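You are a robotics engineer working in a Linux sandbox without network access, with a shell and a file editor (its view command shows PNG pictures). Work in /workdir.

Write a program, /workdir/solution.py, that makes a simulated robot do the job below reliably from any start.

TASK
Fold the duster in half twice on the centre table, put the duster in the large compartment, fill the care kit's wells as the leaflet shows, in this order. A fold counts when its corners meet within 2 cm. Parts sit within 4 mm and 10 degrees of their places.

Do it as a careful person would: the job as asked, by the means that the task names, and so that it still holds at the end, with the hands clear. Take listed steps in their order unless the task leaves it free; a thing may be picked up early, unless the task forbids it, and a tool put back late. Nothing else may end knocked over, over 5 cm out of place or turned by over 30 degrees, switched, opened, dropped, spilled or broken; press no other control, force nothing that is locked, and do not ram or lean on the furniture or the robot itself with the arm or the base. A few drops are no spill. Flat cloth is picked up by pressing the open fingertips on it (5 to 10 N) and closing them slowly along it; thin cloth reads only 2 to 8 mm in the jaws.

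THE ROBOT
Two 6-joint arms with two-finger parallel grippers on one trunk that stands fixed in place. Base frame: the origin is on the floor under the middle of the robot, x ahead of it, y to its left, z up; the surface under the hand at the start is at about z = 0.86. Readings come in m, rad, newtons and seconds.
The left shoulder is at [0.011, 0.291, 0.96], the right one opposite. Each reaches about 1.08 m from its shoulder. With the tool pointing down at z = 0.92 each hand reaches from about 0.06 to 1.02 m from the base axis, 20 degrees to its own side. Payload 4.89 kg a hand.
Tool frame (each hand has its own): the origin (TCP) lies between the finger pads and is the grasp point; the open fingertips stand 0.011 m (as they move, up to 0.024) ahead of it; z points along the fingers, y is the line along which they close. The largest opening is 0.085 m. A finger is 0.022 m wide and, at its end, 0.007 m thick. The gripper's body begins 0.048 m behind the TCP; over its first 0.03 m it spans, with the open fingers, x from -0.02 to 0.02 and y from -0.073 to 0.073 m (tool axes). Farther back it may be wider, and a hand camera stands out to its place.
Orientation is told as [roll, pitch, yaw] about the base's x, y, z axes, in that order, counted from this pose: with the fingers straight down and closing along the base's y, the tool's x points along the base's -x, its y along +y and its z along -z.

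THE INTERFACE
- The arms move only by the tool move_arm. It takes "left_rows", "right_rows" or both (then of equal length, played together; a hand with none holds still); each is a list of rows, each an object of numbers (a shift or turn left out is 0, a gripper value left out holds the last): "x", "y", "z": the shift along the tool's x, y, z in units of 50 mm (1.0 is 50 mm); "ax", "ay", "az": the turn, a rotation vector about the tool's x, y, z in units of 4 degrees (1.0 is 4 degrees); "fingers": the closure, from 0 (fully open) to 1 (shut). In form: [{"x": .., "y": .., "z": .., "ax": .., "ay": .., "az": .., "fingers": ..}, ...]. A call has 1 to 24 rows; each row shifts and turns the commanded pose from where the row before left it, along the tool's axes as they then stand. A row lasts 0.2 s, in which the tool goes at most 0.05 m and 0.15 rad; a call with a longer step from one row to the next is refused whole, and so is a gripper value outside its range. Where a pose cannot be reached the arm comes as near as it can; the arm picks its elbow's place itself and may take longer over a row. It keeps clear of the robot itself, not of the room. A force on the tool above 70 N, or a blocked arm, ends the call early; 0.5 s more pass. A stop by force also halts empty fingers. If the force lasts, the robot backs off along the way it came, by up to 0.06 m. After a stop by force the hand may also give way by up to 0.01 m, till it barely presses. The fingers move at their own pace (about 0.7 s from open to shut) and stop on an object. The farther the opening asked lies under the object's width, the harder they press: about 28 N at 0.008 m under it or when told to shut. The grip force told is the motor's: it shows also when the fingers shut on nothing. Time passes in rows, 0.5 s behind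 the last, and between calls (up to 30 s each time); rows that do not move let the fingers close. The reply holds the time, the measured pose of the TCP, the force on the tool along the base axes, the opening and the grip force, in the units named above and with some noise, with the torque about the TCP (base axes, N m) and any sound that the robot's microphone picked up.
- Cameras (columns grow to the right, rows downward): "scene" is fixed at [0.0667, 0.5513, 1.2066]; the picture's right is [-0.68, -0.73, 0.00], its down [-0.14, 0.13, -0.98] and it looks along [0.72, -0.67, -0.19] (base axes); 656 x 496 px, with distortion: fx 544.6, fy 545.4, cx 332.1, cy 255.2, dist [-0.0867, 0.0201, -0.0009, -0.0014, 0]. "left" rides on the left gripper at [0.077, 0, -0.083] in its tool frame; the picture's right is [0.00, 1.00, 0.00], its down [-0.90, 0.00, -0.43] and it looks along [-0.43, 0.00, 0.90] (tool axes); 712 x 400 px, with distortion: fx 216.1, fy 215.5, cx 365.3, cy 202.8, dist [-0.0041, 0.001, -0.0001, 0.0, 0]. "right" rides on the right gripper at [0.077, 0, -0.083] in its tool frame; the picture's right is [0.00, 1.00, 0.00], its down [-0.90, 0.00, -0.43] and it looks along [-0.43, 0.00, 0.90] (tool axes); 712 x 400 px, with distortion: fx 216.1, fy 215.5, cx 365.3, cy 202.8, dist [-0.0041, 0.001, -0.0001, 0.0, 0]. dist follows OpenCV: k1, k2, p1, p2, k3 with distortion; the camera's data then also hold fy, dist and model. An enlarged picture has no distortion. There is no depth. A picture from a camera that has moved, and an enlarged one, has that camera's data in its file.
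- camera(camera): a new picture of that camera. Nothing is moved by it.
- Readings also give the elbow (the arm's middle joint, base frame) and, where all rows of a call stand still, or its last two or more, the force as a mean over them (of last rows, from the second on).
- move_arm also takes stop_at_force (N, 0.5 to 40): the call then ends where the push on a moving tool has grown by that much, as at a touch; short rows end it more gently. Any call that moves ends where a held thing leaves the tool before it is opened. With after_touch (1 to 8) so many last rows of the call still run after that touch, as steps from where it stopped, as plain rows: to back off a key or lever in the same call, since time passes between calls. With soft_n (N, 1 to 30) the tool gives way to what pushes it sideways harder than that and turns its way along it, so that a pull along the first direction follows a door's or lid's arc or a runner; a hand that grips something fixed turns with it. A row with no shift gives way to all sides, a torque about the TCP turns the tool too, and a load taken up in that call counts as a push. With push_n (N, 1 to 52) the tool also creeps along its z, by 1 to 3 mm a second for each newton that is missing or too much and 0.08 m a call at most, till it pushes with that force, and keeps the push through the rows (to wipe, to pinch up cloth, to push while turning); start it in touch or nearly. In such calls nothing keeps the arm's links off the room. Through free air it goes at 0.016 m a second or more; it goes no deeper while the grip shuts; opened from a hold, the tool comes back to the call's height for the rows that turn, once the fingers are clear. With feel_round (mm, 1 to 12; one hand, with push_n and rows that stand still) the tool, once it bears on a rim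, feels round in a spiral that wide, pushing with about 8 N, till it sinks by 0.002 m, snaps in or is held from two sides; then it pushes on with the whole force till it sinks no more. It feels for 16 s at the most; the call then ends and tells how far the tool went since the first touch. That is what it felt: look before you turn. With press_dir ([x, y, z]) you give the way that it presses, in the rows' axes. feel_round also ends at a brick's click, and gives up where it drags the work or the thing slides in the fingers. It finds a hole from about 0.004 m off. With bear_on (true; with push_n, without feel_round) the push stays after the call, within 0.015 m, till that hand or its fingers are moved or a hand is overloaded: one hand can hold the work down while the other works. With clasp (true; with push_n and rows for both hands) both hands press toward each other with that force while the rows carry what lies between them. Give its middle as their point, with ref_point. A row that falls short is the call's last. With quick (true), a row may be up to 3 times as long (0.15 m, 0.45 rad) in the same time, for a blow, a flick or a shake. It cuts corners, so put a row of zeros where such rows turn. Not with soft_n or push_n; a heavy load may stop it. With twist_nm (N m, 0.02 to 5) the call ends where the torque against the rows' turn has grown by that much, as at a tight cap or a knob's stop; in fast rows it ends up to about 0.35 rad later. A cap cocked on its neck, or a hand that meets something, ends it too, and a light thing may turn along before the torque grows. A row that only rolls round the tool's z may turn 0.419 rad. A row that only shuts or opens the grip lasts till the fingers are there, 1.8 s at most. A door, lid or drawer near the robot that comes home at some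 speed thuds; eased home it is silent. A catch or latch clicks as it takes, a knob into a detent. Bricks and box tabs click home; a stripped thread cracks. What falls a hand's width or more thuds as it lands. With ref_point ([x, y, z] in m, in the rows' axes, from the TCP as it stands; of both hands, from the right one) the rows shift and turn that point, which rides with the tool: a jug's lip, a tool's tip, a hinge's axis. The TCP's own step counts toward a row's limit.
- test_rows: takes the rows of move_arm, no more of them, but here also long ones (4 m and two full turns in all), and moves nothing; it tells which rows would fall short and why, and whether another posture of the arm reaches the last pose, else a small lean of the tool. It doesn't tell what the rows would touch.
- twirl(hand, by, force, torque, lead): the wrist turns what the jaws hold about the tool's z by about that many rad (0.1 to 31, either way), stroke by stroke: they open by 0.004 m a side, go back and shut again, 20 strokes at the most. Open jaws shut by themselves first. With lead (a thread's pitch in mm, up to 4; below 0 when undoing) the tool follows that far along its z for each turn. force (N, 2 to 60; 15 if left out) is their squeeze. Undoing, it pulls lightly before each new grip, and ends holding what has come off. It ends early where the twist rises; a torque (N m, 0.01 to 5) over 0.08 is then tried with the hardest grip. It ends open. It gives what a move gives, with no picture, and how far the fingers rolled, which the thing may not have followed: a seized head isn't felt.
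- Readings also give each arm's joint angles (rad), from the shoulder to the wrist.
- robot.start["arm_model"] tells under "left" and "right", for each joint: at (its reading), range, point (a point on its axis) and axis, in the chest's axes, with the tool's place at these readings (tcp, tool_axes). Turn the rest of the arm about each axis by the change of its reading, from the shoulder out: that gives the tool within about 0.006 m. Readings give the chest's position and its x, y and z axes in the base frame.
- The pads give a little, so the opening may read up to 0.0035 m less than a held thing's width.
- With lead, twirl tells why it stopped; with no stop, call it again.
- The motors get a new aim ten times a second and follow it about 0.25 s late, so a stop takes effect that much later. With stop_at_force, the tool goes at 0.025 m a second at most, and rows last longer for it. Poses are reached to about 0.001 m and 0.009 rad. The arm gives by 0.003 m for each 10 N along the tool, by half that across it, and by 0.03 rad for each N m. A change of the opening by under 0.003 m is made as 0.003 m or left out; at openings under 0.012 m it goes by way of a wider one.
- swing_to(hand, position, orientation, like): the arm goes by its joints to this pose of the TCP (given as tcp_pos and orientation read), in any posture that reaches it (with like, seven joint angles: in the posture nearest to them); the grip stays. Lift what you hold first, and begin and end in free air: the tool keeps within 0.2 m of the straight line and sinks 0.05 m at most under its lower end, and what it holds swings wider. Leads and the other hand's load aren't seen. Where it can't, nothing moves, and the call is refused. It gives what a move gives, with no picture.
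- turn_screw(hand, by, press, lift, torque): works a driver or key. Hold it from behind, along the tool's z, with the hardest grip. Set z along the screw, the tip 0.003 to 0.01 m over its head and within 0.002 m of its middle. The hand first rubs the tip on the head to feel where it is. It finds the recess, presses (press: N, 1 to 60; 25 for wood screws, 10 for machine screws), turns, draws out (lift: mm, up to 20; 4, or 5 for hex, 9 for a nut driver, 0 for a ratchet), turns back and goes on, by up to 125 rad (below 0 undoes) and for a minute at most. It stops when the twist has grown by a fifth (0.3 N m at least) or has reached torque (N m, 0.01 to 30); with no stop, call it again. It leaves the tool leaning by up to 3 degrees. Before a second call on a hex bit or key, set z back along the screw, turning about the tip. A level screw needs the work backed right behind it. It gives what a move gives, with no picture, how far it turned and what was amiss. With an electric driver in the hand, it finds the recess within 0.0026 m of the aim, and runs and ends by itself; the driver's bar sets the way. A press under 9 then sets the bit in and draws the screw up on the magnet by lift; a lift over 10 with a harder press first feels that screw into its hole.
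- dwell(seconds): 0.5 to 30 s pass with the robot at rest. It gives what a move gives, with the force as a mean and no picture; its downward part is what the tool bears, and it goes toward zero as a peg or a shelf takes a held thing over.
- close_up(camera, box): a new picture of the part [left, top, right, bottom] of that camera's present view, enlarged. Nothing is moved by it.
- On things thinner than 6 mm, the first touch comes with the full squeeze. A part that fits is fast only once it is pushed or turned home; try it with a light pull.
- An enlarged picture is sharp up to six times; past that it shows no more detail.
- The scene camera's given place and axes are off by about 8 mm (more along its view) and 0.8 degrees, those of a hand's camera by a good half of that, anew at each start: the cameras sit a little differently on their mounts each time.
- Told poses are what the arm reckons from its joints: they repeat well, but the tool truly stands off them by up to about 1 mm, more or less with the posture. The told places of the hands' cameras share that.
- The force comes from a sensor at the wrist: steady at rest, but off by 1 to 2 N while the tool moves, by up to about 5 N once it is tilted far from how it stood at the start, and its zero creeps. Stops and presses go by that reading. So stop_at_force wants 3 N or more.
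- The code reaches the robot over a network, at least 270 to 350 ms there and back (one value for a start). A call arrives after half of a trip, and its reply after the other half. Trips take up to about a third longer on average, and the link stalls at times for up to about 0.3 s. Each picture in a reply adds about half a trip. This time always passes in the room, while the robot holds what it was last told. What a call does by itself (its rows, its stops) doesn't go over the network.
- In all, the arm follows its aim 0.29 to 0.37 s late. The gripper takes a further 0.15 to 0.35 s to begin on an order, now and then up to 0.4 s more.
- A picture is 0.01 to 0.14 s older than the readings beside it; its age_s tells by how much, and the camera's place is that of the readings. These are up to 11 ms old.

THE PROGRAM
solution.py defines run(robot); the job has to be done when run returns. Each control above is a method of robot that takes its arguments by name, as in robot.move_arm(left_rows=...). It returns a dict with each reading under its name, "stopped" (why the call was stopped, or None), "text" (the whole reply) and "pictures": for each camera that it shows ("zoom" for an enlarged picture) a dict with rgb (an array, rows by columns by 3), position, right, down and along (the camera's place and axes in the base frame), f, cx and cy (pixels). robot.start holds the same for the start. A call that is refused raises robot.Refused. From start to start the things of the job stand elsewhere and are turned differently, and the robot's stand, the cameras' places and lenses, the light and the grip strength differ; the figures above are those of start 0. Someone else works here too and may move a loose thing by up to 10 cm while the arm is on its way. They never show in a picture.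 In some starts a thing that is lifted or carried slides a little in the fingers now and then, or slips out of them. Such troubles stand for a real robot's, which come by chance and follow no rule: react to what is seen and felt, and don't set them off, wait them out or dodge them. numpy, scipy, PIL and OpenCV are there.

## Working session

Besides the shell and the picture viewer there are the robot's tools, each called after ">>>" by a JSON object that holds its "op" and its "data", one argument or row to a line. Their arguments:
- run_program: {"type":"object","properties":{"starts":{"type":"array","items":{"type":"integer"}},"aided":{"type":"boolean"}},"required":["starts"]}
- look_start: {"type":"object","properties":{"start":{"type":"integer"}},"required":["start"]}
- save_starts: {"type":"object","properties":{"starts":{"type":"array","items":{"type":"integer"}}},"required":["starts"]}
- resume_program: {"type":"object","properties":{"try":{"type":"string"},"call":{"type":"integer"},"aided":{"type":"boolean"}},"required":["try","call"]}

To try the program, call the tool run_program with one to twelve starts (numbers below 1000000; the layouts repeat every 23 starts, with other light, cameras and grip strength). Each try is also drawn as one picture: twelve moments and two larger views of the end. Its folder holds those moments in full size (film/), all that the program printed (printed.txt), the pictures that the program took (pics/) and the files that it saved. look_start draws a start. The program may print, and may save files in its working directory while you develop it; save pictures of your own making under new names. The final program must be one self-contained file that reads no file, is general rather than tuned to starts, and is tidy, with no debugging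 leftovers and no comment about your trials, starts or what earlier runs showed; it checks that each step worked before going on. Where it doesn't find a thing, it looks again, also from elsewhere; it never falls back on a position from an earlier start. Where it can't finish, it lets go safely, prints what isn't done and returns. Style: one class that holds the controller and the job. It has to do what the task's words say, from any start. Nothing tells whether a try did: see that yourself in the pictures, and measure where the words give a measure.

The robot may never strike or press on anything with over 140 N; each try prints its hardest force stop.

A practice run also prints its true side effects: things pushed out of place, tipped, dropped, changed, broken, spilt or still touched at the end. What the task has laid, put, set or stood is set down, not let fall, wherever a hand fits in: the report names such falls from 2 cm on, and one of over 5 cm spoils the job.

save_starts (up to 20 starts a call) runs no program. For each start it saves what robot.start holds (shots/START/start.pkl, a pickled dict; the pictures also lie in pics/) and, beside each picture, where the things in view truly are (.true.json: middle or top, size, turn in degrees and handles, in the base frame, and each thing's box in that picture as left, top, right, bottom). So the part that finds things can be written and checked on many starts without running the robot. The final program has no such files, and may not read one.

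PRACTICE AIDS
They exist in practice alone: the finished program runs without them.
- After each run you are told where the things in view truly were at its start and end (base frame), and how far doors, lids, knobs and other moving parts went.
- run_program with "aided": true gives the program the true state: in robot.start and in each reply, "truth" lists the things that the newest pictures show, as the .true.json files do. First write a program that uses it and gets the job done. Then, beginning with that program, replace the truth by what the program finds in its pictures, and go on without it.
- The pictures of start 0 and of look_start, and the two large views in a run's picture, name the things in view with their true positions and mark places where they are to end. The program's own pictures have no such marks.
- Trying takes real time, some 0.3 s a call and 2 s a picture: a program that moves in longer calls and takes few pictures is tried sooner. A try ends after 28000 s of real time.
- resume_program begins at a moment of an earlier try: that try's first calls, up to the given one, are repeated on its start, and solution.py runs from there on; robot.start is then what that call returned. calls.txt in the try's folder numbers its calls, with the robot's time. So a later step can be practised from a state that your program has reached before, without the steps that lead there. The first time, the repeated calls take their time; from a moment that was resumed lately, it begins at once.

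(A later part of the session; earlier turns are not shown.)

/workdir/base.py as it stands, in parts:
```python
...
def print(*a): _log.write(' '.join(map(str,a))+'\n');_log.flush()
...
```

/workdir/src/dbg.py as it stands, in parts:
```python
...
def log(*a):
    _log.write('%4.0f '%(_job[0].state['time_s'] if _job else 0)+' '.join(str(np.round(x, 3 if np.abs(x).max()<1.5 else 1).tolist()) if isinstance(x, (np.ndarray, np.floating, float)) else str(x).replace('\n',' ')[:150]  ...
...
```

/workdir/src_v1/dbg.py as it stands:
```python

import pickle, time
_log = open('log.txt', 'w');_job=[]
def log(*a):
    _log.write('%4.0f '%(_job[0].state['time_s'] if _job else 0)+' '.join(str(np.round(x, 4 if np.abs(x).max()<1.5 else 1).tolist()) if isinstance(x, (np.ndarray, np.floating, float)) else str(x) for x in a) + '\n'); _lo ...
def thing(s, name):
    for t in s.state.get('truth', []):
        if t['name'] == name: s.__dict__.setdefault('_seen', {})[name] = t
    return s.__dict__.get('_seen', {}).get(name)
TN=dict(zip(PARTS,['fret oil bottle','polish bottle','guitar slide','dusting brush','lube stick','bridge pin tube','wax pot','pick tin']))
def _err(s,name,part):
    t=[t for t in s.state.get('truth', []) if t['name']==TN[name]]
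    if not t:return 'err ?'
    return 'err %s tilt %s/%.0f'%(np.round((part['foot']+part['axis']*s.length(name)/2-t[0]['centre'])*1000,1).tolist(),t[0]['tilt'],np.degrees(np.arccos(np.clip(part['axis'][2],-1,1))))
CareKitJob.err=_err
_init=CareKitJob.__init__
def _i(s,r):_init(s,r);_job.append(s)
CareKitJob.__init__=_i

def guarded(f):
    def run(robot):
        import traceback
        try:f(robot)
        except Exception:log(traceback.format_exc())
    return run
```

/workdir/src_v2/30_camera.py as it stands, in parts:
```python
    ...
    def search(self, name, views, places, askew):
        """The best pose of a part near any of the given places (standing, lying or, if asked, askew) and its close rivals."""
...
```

View /workdir/v/a.png

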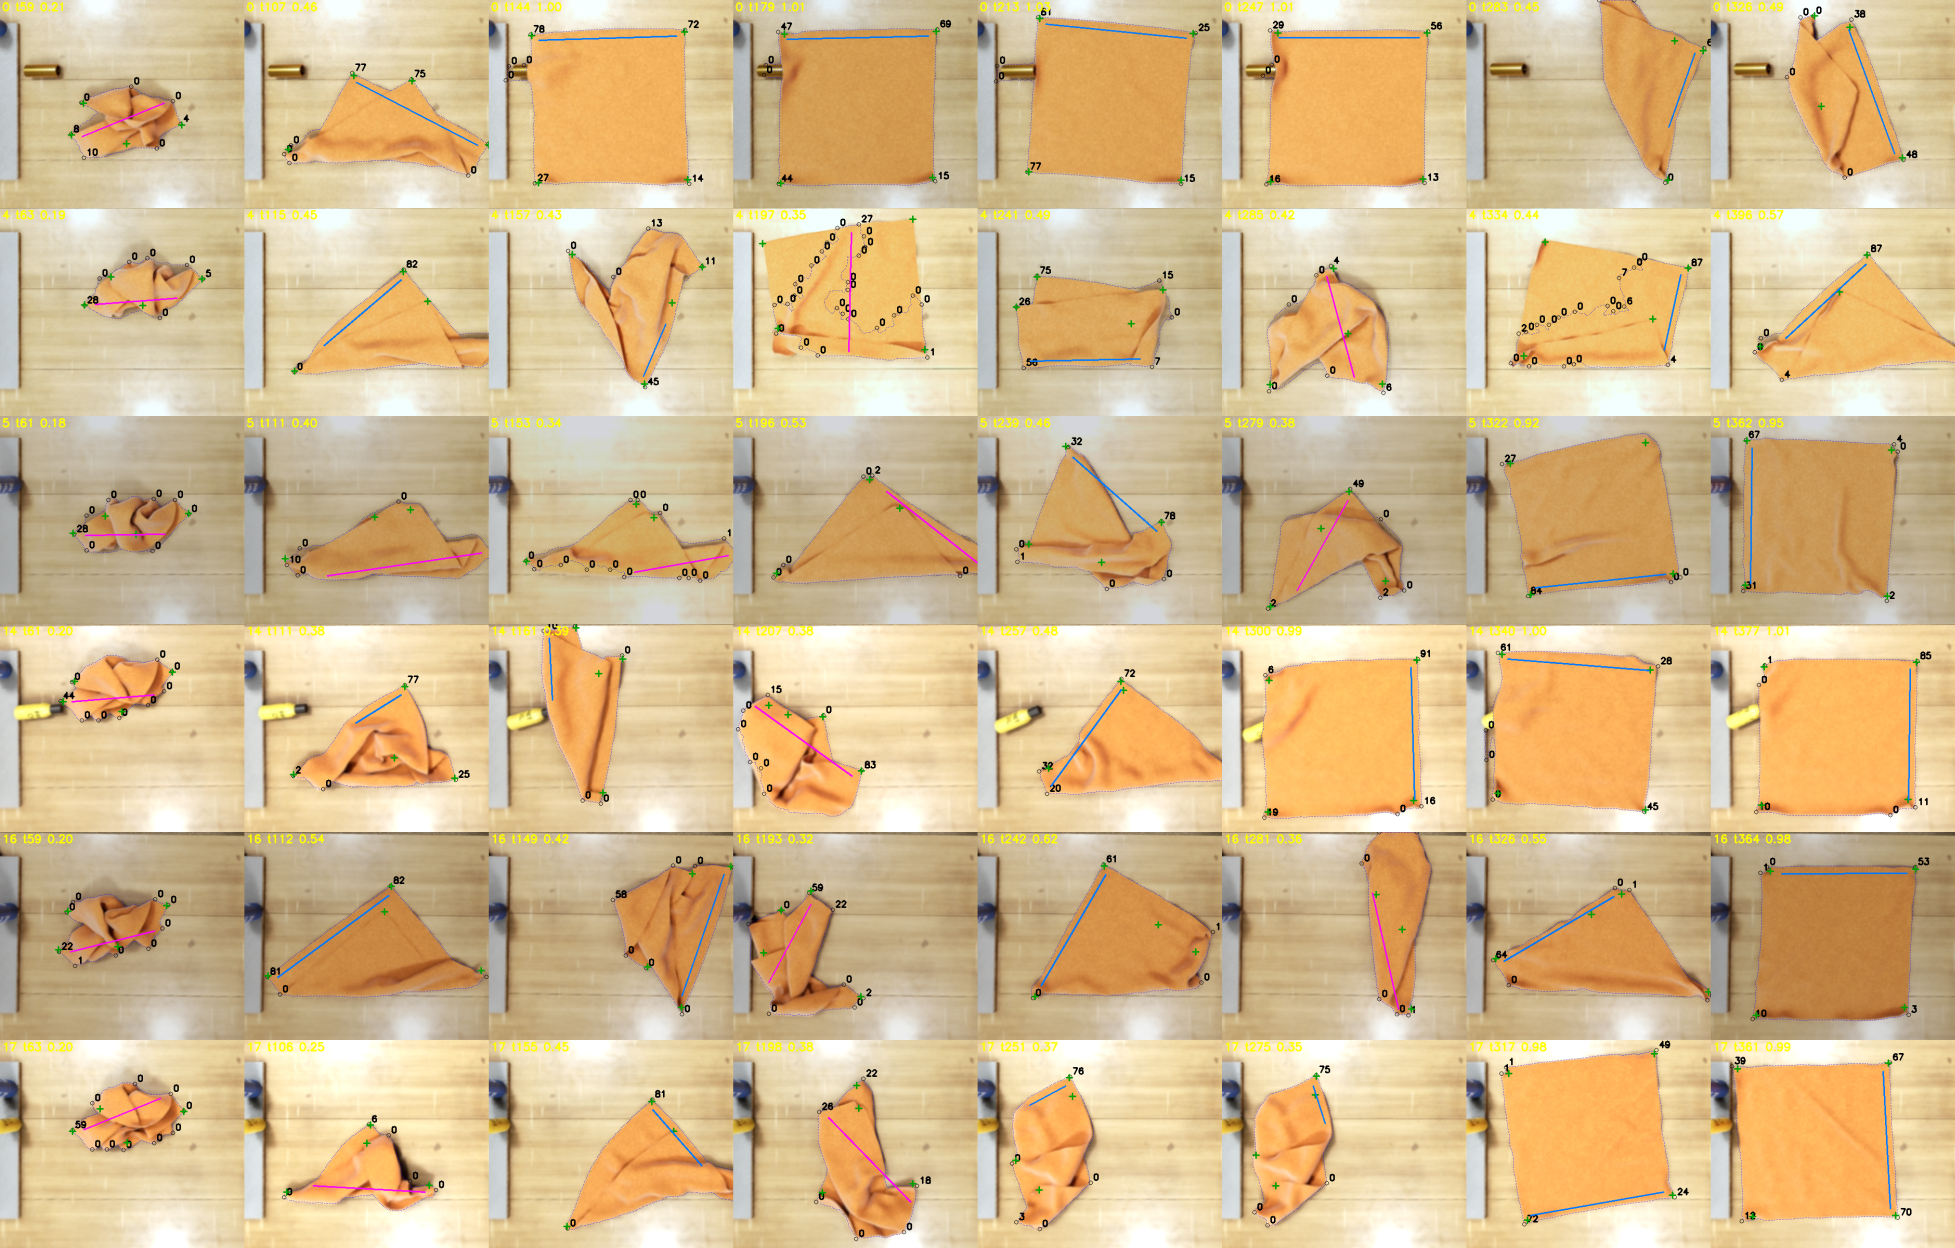

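```bash
cd /workdir && cat > tmp/a.py <<'EOF'
import re,glob
n=0
for f in sorted(glob.glob('runs/01[567]_start*/log.txt')):
    L=open(f).read().split('\n')
    for i,l in enumerate(L):
        if ' lifted ' in l:
            w=eval(re.search(r'w (\[.*?\])',l)[1])
            if min(w)>1.25:
                n+=1
                for m in L[i+1:i+3]:
                    if 'left the tool' in m:
                        k=next(x for x in L[L.index(m):] if ' w [' in x)
                        print(f[5:17],l[:5],w,m[:5],m[21:42],k[:12],re.search(r'w (\[.*?\])',k)[1],re.search(r'tips (.*?) w',k)[1]);break
                    if 'SPREAD' in m or 'pressed' in m or 'SEEN' in m:break
print(n)
EOF
python3 tmp/a.py; grep -n -i "slip\|slid" runs/017_start*/printed.txt | head -5; sed -n 1,3p runs/017_start11/calls.txt | cut -c1-200
```

```text
016_start10/  322  [2.0, 6.0]  323  row 4 (left hand): th  341 CYCLE 0 [0.001, 0.001] (134,46,40) (136,306,41)
017_start11/  583  [5.3, 1.3]  586  row 11 (left hand): t  586 hang 0. [0.001, 0.001] (0,97,269) (75,320,267)
368
1 2.1 s move_arm
2 5.2 s move_arm
3 6.6 s dwell
```

```bash
cd /workdir && grep -n -m1 -B9 -- ",-8[0-9][0-9])" runs/016_start17/log.txt | cut -c1-180; grep -B2 -A3 " 323 STOP" runs/016_start10/log.txt | cut -c1-170; grep -l "" runs/016_start10/* | head -20
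```

```text
74- 505 hang 0.16 (-30,-31,213) (-62,69,309) (-37,283,369) (-17,239,126) | tips (-38,65,368) (-38,274,367) w [2.0, 2.7] F 
75- 510 taut 0.12 (-35,4,204) (-55,101,312) (-33,366,368) (-10,271,136) | tips (-38,67,368) (-37,344,368) w [2.0, 2.7] F [[-1, 2, 0], [0, -2, 1]]
76- 516 laid 0.69 (120,2,6) (238,89,22) (285,351,25) (64,284,1) | tips (282,67,27) (283,331,25) w [2.0, 2.7] F 
77- 518 opened 0.74 (122,2,6) (239,93,21) (280,347,20) (64,284,1) | tips (282,67,27) (283,331,25) w [29.5, 30.5] F 
78- 526 SEEN 0.80 0.75 (122,2,6) (238,93,21) (305,350,16) (64,284,1) | tips (-99,-361,285) (204,271,366) w [85.3, 84.8] F 
79- 537 pressed 0.76 (123,2,8) (238,93,21) (305,350,16) (62,283,1) | tips (126,15,6) (73,270,2) w [20.0, 20.5] F [[0, 1, 7], [-1, 0, 7]]
80- 540 STOP stopped in row 6 (right hand): the held thing left the tool; the commanded pose is now the measured one [] [(0.728, 1.96), (0.493, -1.8)]
81- 540 shut 0.74 (128,2,8) (233,91,21) (303,348,19) (60,281,1) | tips (126,14,6) (74,270,2) w [3.5, 0.0] F 
82- 541 lifted 0.74 (129,0,40) (231,91,22) (303,347,19) (59,280,1) | tips (126,15,36) (74,270,32) w [2.7, 2.0] F 
83: 556 CYCLE 0.21 (-34,36,-838) (-46,37,-859) (69,11,-849) (51,171,-859) | tips (112,46,89) (113,301,89) w [60.5, 60.5] F 
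 320 shut 0.91 (77,70,13) (100,356,10) (359,335,14) (332,60,1) | tips (78,84,2) (97,342,2) w [2.0, 8.3] F 
 322 lifted 0.89 (76,70,40) (98,358,38) (353,339,15) (331,60,3) | tips (76,84,28) (96,342,29) w [2.0, 6.0] F 
 323 STOP stopped in row 4 (left hand): the held thing left the tool; the commanded pose is now the measured one [] [(0.615, 2.06), (0.542, -1.64)]
 341 CYCLE 0.47 (122,34,18) (69,210,5) (264,296,10) (222,12,7) | tips (134,46,40) (136,306,41) w [0.001, 0.001] F 
 347 pressed 0.47 (121,33,18) (69,210,5) (265,296,2) (221,10,8) | tips (215,28,2) (252,281,2) w [27.2, 27.2] F [[-1, -1, 8], [-1, 0, 8]]
 357 shut 0.44 (132,22,23) (79,215,5) (256,300,0) (216,30,15) | tips (216,29,3) (252,280,2) w [2.4, 2.4] F 
runs/016_start10/calls.txt
runs/016_start10/exp.pkl
runs/016_start10/film.png
runs/016_start10/log.txt
runs/016_start10/solution.py
runs/016_start10/views.pklgrep: runs/016_start10/film: Is a directory
grep: runs/016_start10/pics: Is a directory
```

```bash
cd /workdir && cat > ps.py <<'EOF'
# pinch statistics
import sys,re,glob,numpy as np
for run in sys.argv[1:]:
  S={}
  for f in sorted(glob.glob('runs/%s_start*/log.txt'%run)):
    kind=None
    for l in open(f):
        t=l.split()
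        if len(t)<3:continue
        if t[1] in('SPREAD','FOLD','STOW'):kind=t[1][:2]+t[2][:4]
        if t[1]=='CYCLE':kind=None
        if t[1]=='pressed':z=[int(m[2]) for m in re.findall(r'\((-?\d+),(-?\d+),(-?\d+)\)',l)][4:]
        if t[1]=='lifted' and kind:
            w=eval(re.search(r'w (\[.*?\])',l)[1])
            for h,a,b in zip('RL',z,w):S.setdefault((kind,h,'z>3' if a>3 else 'z<=3'),[]).append(b)
            kind=None
  for k in sorted(S):a=np.array(S[k]);print(run,k,len(a),'miss',(a<1.3).sum(),'single',((a>=1.3)&(a<2.9)).sum(),'more',(a>=2.9).sum())
EOF
python3 ps.py 016 017; grep -A6 -E "^ (112|242) SPREAD" runs/017_start16/log.txt | cut -c1-170;  grep -A6 -E "^ 11[0-9] SPREAD" runs/017_start{4,14}/log.txt -h| cut -c1-170
```

```text
016 ('SPedge', 'L', 'z<=3') 68 miss 2 single 58 more 8
016 ('SPedge', 'L', 'z>3') 5 miss 0 single 4 more 1
016 ('SPedge', 'R', 'z<=3') 52 miss 2 single 40 more 10
016 ('SPedge', 'R', 'z>3') 21 miss 4 single 14 more 3
016 ('SPtips', 'L', 'z<=3') 37 miss 1 single 28 more 8
016 ('SPtips', 'L', 'z>3') 1 miss 0 single 0 more 1
016 ('SPtips', 'R', 'z<=3') 35 miss 0 single 22 more 13
016 ('SPtips', 'R', 'z>3') 3 miss 2 single 1 more 0
017 ('FO1', 'L', 'z<=3') 26 miss 2 single 22 more 2
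017 ('FO1', 'R', 'z<=3') 8 miss 1 single 6 more 1
017 ('FO1', 'R', 'z>3') 18 miss 12 single 6 more 0
017 ('FO2', 'L', 'z<=3') 8 miss 1 single 5 more 2
017 ('FO2', 'R', 'z<=3') 7 miss 1 single 3 more 3
017 ('FO2', 'R', 'z>3') 1 miss 0 single 0 more 1
017 ('SPedge', 'L', 'z<=3') 70 miss 1 single 58 more 11
017 ('SPedge', 'L', 'z>3') 5 miss 0 single 3 more 2
017 ('SPedge', 'R', 'z<=3') 60 miss 4 single 48 more 8
017 ('SPedge', 'R', 'z>3') 15 miss 7 single 6 more 2
017 ('SPtips', 'L', 'z<=3') 51 miss 4 single 38 more 9
017 ('SPtips', 'L', 'z>3') 1 miss 1 single 0 more 0
017 ('SPtips', 'R', 'z<=3') 43 miss 5 single 26 more 12
017 ('SPtips', 'R', 'z>3') 9 miss 3 single 5 more 1
 112 SPREAD edge True 0.375 1.6 (1, -1) c0:20 c1:18 span 263
 121 pressed 0.54 (274,5,1) (98,239,10) (257,415,21) (147,227,2) | tips (279,28,10) (117,235,0) w [37.8, 38.2] F [[-2, -2, 7], [-1, 0, 6]]
 125 shut 0.52 (291,19,1) (110,243,18) (245,416,21) (143,224,2) | tips (279,30,4) (117,234,2) w [0.0, 1.6] F 
 127 lifted 0.52 (279,9,1) (110,243,44) (245,416,21) (144,223,11) | tips (279,31,31) (118,234,28) w [0.0, 1.6] F 
 131 hang 0.15 (-92,360,134) (-49,337,386) (-133,357,106) (-31,324,274) | tips (-46,62,371) (-50,325,371) w [0.0, 1.6] F 
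 139 laid 0.42 (73,348,17) (310,341,43) (57,422,6) (253,265,4) | tips (314,67,35) (310,330,27) w [0.0, 1.6] F 
 142 opened 0.42 (72,348,17) (319,339,31) (57,422,6) (253,265,4) | tips (314,67,34) (310,330,26) w [30.0, 29.6] F 
--
 242 SPREAD edge False 0.224 0.972 (-1, -1) c1:16 c2:24 span 246
 251 pressed 0.61 (222,379,1) (60,200,1) (313,72,1) (171,306,5) | tips (78,208,7) (294,84,2) w [38.6, 38.2] F [[-1, -2, 5], [-1, 0, 7]]
 255 shut 0.58 (226,375,1) (67,216,0) (313,70,5) (175,303,4) | tips (79,209,2) (294,84,4) w [0.0, 10.1] F 
 256 lifted 0.59 (226,375,1) (61,197,1) (311,68,27) (175,303,4) | tips (79,209,29) (293,83,30) w [0.0, 10.1] F 
 262 hang 0.11 (-102,306,9) (-22,324,146) (-49,330,368) (-51,235,114) | tips (-43,59,371) (-49,306,370) w [0.0, 2.3] F 
 270 laid 0.36 (-38,301,-26) (180,305,1) (311,336,24) (115,254,1) | tips (315,67,35) (311,313,27) w [0.0, 2.3] F 
 273 opened 0.37 (-38,302,-27) (180,305,1) (306,332,21) (114,254,1) | tips (316,66,32) (311,313,26) w [30.0, 30.4] F 
 115 SPREAD edge False 0.215 1.496 (-1, -1) c0:75 c1:16 span 195
 125 pressed 0.45 (318,55,14) (128,266,11) (289,457,10) (186,312,4) | tips (273,118,9) (144,263,0) w [37.9, 38.4] F [[-2, -3, 6], [-1, 0, 7]]
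 133 shut 0.44 (331,59,9) (140,269,16) (278,457,6) (179,308,5) | tips (274,120,3) (144,263,2) w [0.0, 5.6] F 
 135 lifted 0.44 (330,58,10) (140,268,45) (274,457,6) (177,308,8) | tips (274,120,28) (144,263,28) w [0.0, 1.5] F 
 139 hang 0.15 (-115,221,142) (-34,268,386) (-113,353,115) (16,168,145) | tips (-38,68,371) (-34,263,369) w [0.0, 1.5] F 
 147 laid 0.42 (103,117,39) (324,265,41) (120,371,1) (190,312,1) | tips (322,65,32) (324,259,24) w [0.0, 1.5] F 
 150 opened 0.43 (94,121,29) (344,258,12) (120,371,1) (189,312,1) | tips (322,65,32) (324,259,23) w [30.0, 29.5] F 
--
 112 SPREAD edge False 0.126 2.2 (-1, 1) c1:99 c3:16 span 102
 122 pressed 0.37 (294,54,9) (264,248,4) (304,364,4) (127,269,1) | tips (200,181,11) (144,262,-1) w [38.5, 38.5] F [[-2, -5, 6], [-1, 1, 8]]
 137 shut 0.36 (297,55,9) (264,248,4) (304,364,2) (137,273,2) | tips (201,184,4) (143,261,1) w [0.0, 2.5] F 
 139 lifted 0.38 (297,54,8) (264,248,4) (304,364,2) (136,273,27) | tips (201,185,31) (142,261,26) w [0.0, 2.5] F 
 144 hang 0.17 (-34,178,135) (-13,119,12) (-66,184,105) (-36,186,371) | tips (-37,67,372) (-36,171,371) w [0.0, 2.5] F 
 151 laid 0.37 (101,173,2) (12,130,8) (73,218,18) (325,181,27) | tips (323,64,30) (324,166,25) w [0.0, 2.5] F 
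 154 opened 0.37 (101,173,2) (12,130,8) (73,219,18) (330,178,9) | tips (322,64,30) (324,166,26) w [29.9, 30.2] F 
```

```bash
cd /workdir; ls; wc -l src/*.py; cat mk.sh; cat e11.py
```

```text
base.py
cl.py
cv.py
ds.py
e1.py
e10.py
e11.py
e2.py
e3.py
e4.py
e5.py
e6.py
e7.py
e8.py
e9.py
ed.py
fake.py
fd.py
fs.py
mk.sh
mont.py
pics
pl.py
ps.py
rp.py
runs
shots
solution.py
src
src_v1
src_v2
start0
t1.py
t2.py
t3.py
t4.py
t5.py
t6.py
t7.py
t8.py
tmp
tr.py
v
w1.py
w2.py
w2h.py
w3.py
w4.py
x16.py
    75 src/00_head.py
   167 src/10_util.py
    65 src/15_cloth.py
   264 src/20_motion.py
   433 src/30_camera.py
   328 src/40_parts.py
   410 src/50_duster.py
    55 src/dbg.py
  1797 total
#!/bin/bash
cd /workdir; cat src/[0-8]*.py src/dbg.py "$@" > /workdir/solution.py
_exp=open('exp.pkl','wb')
def setup(s):
    s.rest('left');s.find_case();s.rest('right');s.find_work_area()
    s.fixtures['unseen']=[UNSEEN];s.adjust_left_camera();del s.fixtures['unseen']
    for t in s.robot.start['truth']:thing(s,t['name']);s._seen.setdefault(t['name'],t)
    for n,m in TN.items():
        t=thing(s,m)
def cloth(s):return np.array(thing(s,'duster')['own_corners'])
@guarded
def run(robot):
    s=CareKitJob(robot);LIMIT[0]=900;setup(s)
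    while True:
        d,c=s.fold_duster()
        if s.state['time_s']>420:break
        s.spread(sorted(s.tip_holds(d),key=lambda h:-h['worth']))
    s.stow(d,c);s.note('STOWED');s.rest('left');s.look('right',placed(s.case,vec(0,.06,CASE_FLOOR)),.3,vec(.13,.13,0));s.note('END')
```

```bash
cd /workdir; cat src/00_head.py src/10_util.py src/15_cloth.py
```

```text
"""Fold the duster twice, stow it in the care kit and fill the kit's wells."""
import itertools

import cv2
import numpy as np
from scipy import ndimage
from scipy.optimize import least_squares
from scipy.spatial.transform import Rotation

HANDS = ("right", "left")
UP = np.array([0.0, 0.0, 1.0])
TOOL_DOWN = np.diag([-1.0, 1.0, -1.0])
CORNERS = np.array(list(itertools.product((-1.0, 1.0), repeat=3)))

# Arms and grippers (m).
SIDE = {"right": 1.0, "left": -1.0}
SHOULDER = {"right": np.array([0.06, -0.42, 0.96]), "left": np.array([0.06, 0.42, 0.96])}
UPPER_ARM, FOREARM, WRIST_ASIDE, WRIST_LINK, WRIST_TO_TCP = 0.425, 0.392, 0.134, 0.1, 0.242
STRETCH = 0.803
FULL_OPENING = 0.085
CAMERA_MOUNT = np.array([0.077, 0.0, -0.083])
CAMERA_AXES = np.array([[0.0, -0.903, -0.43], [1.0, 0.0, 0.0], [0.0, -0.43, 0.903]])
CLEAR_SIGHT = np.array([-0.15, 0.0, 0.989])

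# Heights (m), and rectangles (near, far, right, left) measured from the middle of the case.
TABLE, BOARD, CASE_FLOOR, PLATE, RIM = 0.86, 0.87, 0.875, 0.89, 0.896
BOARD_SIZE = np.array([0.296, 0.444])
CASE_AREA = (-0.105, 0.105, -0.165, 0.165)
PLATE_AREA = (-0.1, 0.1, -0.16, -0.048)
COMPARTMENT_AREA = (-0.1, 0.1, -0.042, 0.16)
UNSEEN = np.array([1.0, 0.0, TABLE]), np.eye(3), np.array([0.5, 1.0, 0.11])

# The leaflet's parts in its order: the well's place in the case, the cylinders (radius, from, to, colour)
# that make up the part, and whether a lid's seam marks its top.
PARTS = {
    "fret oil": {"well": (0.072, -0.132), "seam": False,
                 "shape": [(0.013, 0.0, 0.054, "yellow"), (0.0088, 0.064, 0.082, "black")]},
    "polish": {"well": (0.072, -0.076), "seam": False,
               "shape": [(0.017, 0.0, 0.07, "blue"), (0.0088, 0.08, 0.1, "black")]},
    "slide": {"well": (0.024, -0.132), "seam": False, "shape": [(0.012, 0.0, 0.058, "brass")]},
    "brush": {"well": (0.024, -0.076), "seam": False,
              "shape": [(0.0105, 0.0, 0.046, "green"), (0.0113, 0.046, 0.0715, "bristle")]},
    "lube stick": {"well": (-0.024, -0.132), "seam": True, "shape": [(0.009, 0.0, 0.046, "black")]},
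    "pin tube": {"well": (-0.024, -0.076), "seam": True, "shape": [(0.011, 0.0, 0.05, "purple")]},
    "wax pot": {"well": (-0.072, -0.132), "seam": True, "shape": [(0.015, 0.0, 0.036, "white")]},
    "pick tin": {"well": (-0.072, -0.076), "seam": True, "shape": [(0.018, 0.0, 0.034, "red")]},
}
WELL_PLAY = 0.0008
CARRY_STEP = 0.016
SEAM = 0.8
SURE, LIKELY = 0.45, 0.22
TAKING_ROOM, LEAVING_ROOM, SAG = 0.014, 0.007, 0.005

# The duster's side, and where it is pinched: how far beside a corner, how far within the hem and from what opening.
DUSTER = 0.296
BESIDE, WITHIN, PINCH_OPENING = 0.016, 0.013, 0.038

# The fingertips' way (ahead, up) to lay the hanging duster down, measured from where they let go of it.
FOLD_PATH = (-0.23, 0.17), (-0.11, 0.115), (-0.025, 0.04), (0.0, 0.012)
STOW_PATH = (-0.24, 0.19), (-0.11, 0.125), (-0.025, 0.045), (0.0, 0.014)

# Ranges of hue (degrees), saturation and brightness, with the grey board as white, and the step in tone
# to be expected at a thing's edge; the most telling colours first.
COLOURS = {
    "blue": ((200, 245), (0.25, 2), (0.1, 9), 0.35),
    "purple": ((255, 305), (0.2, 2), (0.1, 9), 0.35),
    "red": ((-15, 13), (0.35, 2), (0.2, 9), 0.35),
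    "green": ((75, 165), (0.15, 2), (0.1, 9), 0.35),
    "yellow": ((40, 66), (0.42, 2), (0.4, 9), 0.3),
    "brass": ((29, 54), (0.52, 2), (-1, 9), 0.35),
    "bristle": ((10, 44), (0.12, 0.55), (-1, 0.78), 0.5),
    "black": ((-99, 999), (-1, 0.42), (-1, 0.7), 0.7),
    "white": ((-99, 999), (-1, 0.22), (0.8, 9), 0.2),
}


class Trouble(Exception):
    """A step did not work out."""


def vec(*numbers):
    return np.array(numbers, float)


def unit(v):
    return v / np.maximum(np.linalg.norm(v, axis=-1, keepdims=True), 1e-12)


def heading(angle):
    return vec(np.cos(angle), np.sin(angle), 0.0)


def at_height(point, z):
    return vec(point[0], point[1], z)


def turn(rotation_vector):
    return Rotation.from_rotvec(rotation_vector).as_matrix()


def tool_axes(pointing, closing):
    """The tool's axes, as columns, for a pointing and a closing direction."""
    z = unit(pointing)
    y = unit(closing - np.sum(closing * z, -1, keepdims=True) * z)
    return np.stack([np.cross(y, z), y, z], -1)


def tip_ahead(opening):
    """How far the fingertips stand ahead of the TCP."""
    return np.interp(opening, [0.0, 0.021, 0.042, 0.064, 0.085], [0.024, 0.0235, 0.0215, 0.0175, 0.011])


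def project(view, points):
    """Pixels at which a view shows points of the base frame."""
    local = (points - view["position"]) @ view["axes"]
    depth = np.maximum(local[..., 2], 1e-3)
    x, y = local[..., 0] / depth, local[..., 1] / depth
    k1, k2, p1, p2, k3 = view["dist"]
    r2 = np.minimum(x * x + y * y, 5.0)
    gain = 1 + r2 * (k1 + r2 * (k2 + r2 * k3))
    u = x * gain + 2 * p1 * x * y + p2 * (r2 + 2 * x * x)
    v = y * gain + 2 * p2 * x * y + p1 * (r2 + 2 * y * y)
    return np.stack([u, v], -1) * view["focal"] + view["centre"]


def sample(image, pixels):
    """Bilinear values of an image at a two-dimensional array of pixels."""
    pixels = np.clip(pixels, -10, 4000).astype(np.float32)
    return cv2.remap(image, pixels, None, cv2.INTER_LINEAR, borderMode=cv2.BORDER_CONSTANT)


def box_distance(points, box):
    """Signed distance of points from a box (centre, axes, half sizes)."""
    centre, axes, half = box
    beyond = np.abs((points - centre) @ axes) - half
    return np.linalg.norm(np.maximum(beyond, 0), axis=-1) + np.minimum(beyond.max(-1), 0)


def placed(frame, points):
    """Base-frame places of points given in a level frame (x, y, turn)."""
    return at_height(frame, 0) + points @ turn(frame[2] * UP).T


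def in_frame(frame, points):
    return (points - at_height(frame, 0)) @ turn(frame[2] * UP)


def box_on(frame, area, bottom, top):
    near, far, right, left = area
    return (placed(frame, vec(near + far, right + left, bottom + top) / 2), turn(frame[2] * UP),
            vec(far - near, left - right, top - bottom) / 2)


def freedom(axis, rise=1e-5, lean=1e-4):
    """The shifts and turns, as rows of their likely size, by which a resting part may be off its supposed pose."""
    if axis[2] > 0.99:
        return np.diag([0.02, 0.02, rise]), lean * np.eye(3)[:2]
    tipping = unit(np.cross(axis, UP))
    return np.diag([0.02, 0.02, rise]), np.array([lean * tipping, 0.15 * np.cross(axis, tipping)])


def inside(points, area, margin=0.0):
    near, far, right, left = area
    return ((points[..., 0] > near - margin) & (points[..., 0] < far + margin)
            & (points[..., 1] > right - margin) & (points[..., 1] < left + margin))


def widened(area, by, aside=None):
    aside = by if aside is None else aside
    return area[0] - by, area[1] + by, area[2] - aside, area[3] + aside


def grid(area, step, z):
    near, far, right, left = area
    x, y = np.meshgrid(np.arange(near, far, step), np.arange(right, left, step), indexing="ij")
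    return np.stack([x, y, np.full_like(x, z)], -1)


def pixels_per_metre(view, point):
    return view["focal"][0] / np.maximum((point - view["position"]) @ view["axes"][:, 2], 0.03)


def likeness(view, colour):
    """How well each pixel fits a colour, from 0 to 1."""
    if colour not in view["likeness"]:
        fit = 1.0
        for channel, (low, high), softness in zip(cv2.split(view["hsv"]), COLOURS[colour][:3], (8, 0.12, 0.25)):
            fit = fit * np.clip(0.5 + np.minimum(channel - low, high - channel) / softness, 0, 1)
        view["likeness"][colour] = fit.astype(np.float32)
    return view["likeness"][colour]


def outline(view, foot, axis, cylinder, count=8, head=None):
    """For arrays of cylinders: points on the outline, their pixels, outward normals and shares of its length.

    What a head (a second cylinder, further up the axis) covers or joins has no share.
    """
    radius, low, high = cylinder[:3]
    eye = view["position"] - foot
    along = np.sum(eye * axis, -1, keepdims=True)
    near = unit(eye - along * axis + 1e-9)
    grazing = np.arccos(np.minimum(radius / np.maximum(np.sum(eye * near, -1, keepdims=True), 1e-9), 1))
    arc, line = np.linspace(-1, 1, 2 * count, endpoint=False), np.linspace(0, 1, count, endpoint=False)
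    angle = np.concatenate([np.where(along > high, np.pi + arc * (np.pi - grazing), -arc * grazing), 0 * line - grazing,
                            np.where(along < low, np.pi - arc * (np.pi - grazing), arc * grazing), 0 * line + grazing], -1)
    height = np.concatenate([0 * arc + high, high + line * (low - high), 0 * arc + low, low + line * (high - low)])
    points = (foot[:, None] + height[:, None] * axis[:, None] + radius * np.cos(angle)[..., None] * near[:, None]
              + radius * np.sin(angle)[..., None] * np.cross(axis, near)[:, None])
    pixels = project(view, points)
    tangent = np.roll(pixels[:, ::2], -1, 1) - pixels[:, ::2]
    points, pixels = points[:, 1::2], pixels[:, 1::2]
    normal = tangent[..., ::-1] * vec(1, -1)
    normal *= np.sign(np.sum(normal * (pixels - pixels.mean(1, keepdims=True)), (1, 2)))[:, None, None]
    length = np.linalg.norm(normal, axis=-1) * ((grazing > 0) | (angle[:, 1::2] != 0))
    share = length / np.maximum(length.sum(1, keepdims=True), 1e-9)
    if head is not None:
        height = height[1::2]
        share = share * ((height < high) | (along > high + np.sum(eye * near, -1, keepdims=True)))
        for level in np.linspace(head[1], head[2], 3):
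            sight = points + ((level - height) / np.maximum(along - height, 1e-3))[..., None] * (view["position"] - points)
            share = share * (np.linalg.norm(sight - (foot + level * axis)[:, None], axis=-1) > head[0] + 0.0005)
    return points, pixels, unit(normal), share


def nearest_edges(image, pixels, normals, reach, tint=None, depth=0.0):
    """The strongest edge along each normal, near ones preferred: its pixel and its steepness.

    Without a tint the image has to brighten there; with one, edges with that tint a depth inside, and not outside, are preferred.
    """
    steps = np.arange(-np.ceil(reach) - 1, np.ceil(reach) + 1.1, 0.5)
    line = pixels[:, None] + steps[:, None] * normals[:, None]
    slope = 2 * np.gradient(sample(image, line), axis=1)
    appeal = 1 / (1 + (steps / reach) ** 2)
    if tint is not None:
        slope = np.linalg.norm(slope, axis=-1)
        within, without = (sample(tint, line + side * depth * normals[:, None]) for side in (-1, 1))
        appeal = appeal * (0.3 + within) * (1.3 - without)
    peak = (slope[:, 1:-1] >= slope[:, :-2]) & (slope[:, 1:-1] > slope[:, 2:])
    best = 1 + np.argmax(peak * (np.sqrt(np.maximum(slope, 0)) * appeal)[:, 1:-1], 1)
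    before, at, after = (slope[np.arange(len(best)), best + k] for k in (-1, 0, 1))
    offset = steps[best] + np.clip(0.25 * (before - after) / np.minimum(before - 2 * at + after, -1e-9), -0.5, 0.5)
    return pixels + offset[:, None] * normals, at * peak.any(1) * (np.abs(offset) <= reach)


def cloth_mask(redness, shown):
    """The largest patch that is redder than the wood, cut out along its sharpest border; None if there is none."""
    smooth = cv2.blur(redness, (9, 9))[shown]
    wood, cloth = np.percentile(smooth, 15), np.percentile(smooth, 98.5)
    wood = np.median(smooth[smooth < (wood + cloth) / 2])
    level = (redness - wood) / max(cloth - wood, 1e-3)
    labels, count = ndimage.label(ndimage.binary_opening((level > 0.4) & shown, iterations=4))
    if count == 0 or cloth - wood < 0.1:
        return None
    core = labels == 1 + np.argmax(np.bincount(labels.ravel())[1:])
    table = ndimage.binary_erosion(level < 0.18, iterations=2) | ~shown | (ndimage.distance_transform_edt(~core) > 45)
    image = np.dstack([np.clip(60 + 150 * level, 0, 255).astype(np.uint8)] * 3)
    flooded = cv2.watershed(image, np.where(core, 2, table).astype(np.int32))
    return ndimage.binary_opening(ndimage.binary_fill_holes(flooded == 2), iterations=2)


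def border_of(mask):
    """Points round a mask (row, column, 0), anticlockwise and one cell apart."""
    contour = max(cv2.findContours(mask.astype(np.uint8), cv2.RETR_EXTERNAL, cv2.CHAIN_APPROX_NONE)[0], key=len)
    points = ndimage.gaussian_filter1d(contour[:, 0, ::-1].astype(float), 1.5, axis=0, mode="wrap")
    points = np.vstack([points, points[0]])
    along = np.concatenate([[0], np.cumsum(np.linalg.norm(np.diff(points, axis=0), axis=1))])
    steps = np.arange(0, along[-1], 1.0)
    points = np.stack([np.interp(steps, along, points[:, 0]), np.interp(steps, along, points[:, 1]), 0 * steps], 1)
    return points + np.cross(unit(np.roll(points, -2, 0) - np.roll(points, 2, 0)), UP)


def stretch_of(border, first, last):
    """The border's points from one index to another, either way round."""
    way = 1 if last > first else -1
    return border[np.arange(first, last + way, way) % len(border)]


def line_through(points):
    """The middle and the direction of a row of points, and how far they stray from that line."""
    middle = points.mean(0)
    _, spread, axes = np.linalg.svd(points - middle, full_matrices=False)
    return middle, axes[0] * np.sign(axes[0] @ (points[-1] - points[0])), spread[1] / np.sqrt(len(points))


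def corners_of(border):
    """The border's sharp outward turns: where their sides meet, the ways along them and how square they are (0 to 1)."""
    before, after = unit(border - np.roll(border, 12, 0)), unit(np.roll(border, -12, 0) - border)
    turning = np.arctan2(np.cross(before, after)[:, 2], np.sum(before * after, 1))
    corners = []
    for index in np.flatnonzero((turning > 0.6) & (turning == ndimage.maximum_filter1d(turning, 25, mode="wrap"))):
        (a, back, wavy), (b, on, wavier) = (line_through(stretch_of(border, index + 6 * way, index + 36 * way)) for way in (-1, 1))
        angle = np.arccos(np.clip(back @ on, -1, 1))
        point = a + back * np.cross(b - a, on)[2] / np.cross(back, on)[2] if 0.5 < angle < 2.3 else border[index]
        gap = np.linalg.norm(point - border[index])
        square = np.exp(-((angle - np.pi / 2) / 0.35) ** 2 - (wavy ** 2 + wavier ** 2) / 0.0012 ** 2 - (gap / 0.009) ** 2)
        corners.append({"index": index, "point": point if gap < 0.008 else border[index], "sides": {-1: back, 1: on},
                        "inward": np.cross(UP, unit(before[index] + after[index])), "square": square, "angle": angle, "wavy": np.hypot(wavy, wavier), "gap": gap})
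    return corners


def straight_run(border, index, way):
    """Over how many points the border runs straight on from an index."""
    points = stretch_of(border, index + 4 * way, index + 310 * way) - border[(index + 4 * way) % len(border)]
    for count in range(20, len(points), 2):
        if np.abs(np.cross(points[:count], unit(points[count]))[:, 2]).max() > 0.003 + 0.00003 * count:
            break
    return 4 + np.argmax(points[:count] @ unit(points[count // 2]) - np.abs(np.cross(points[:count], unit(points[3 * count // 4]))[:, 2]))
```

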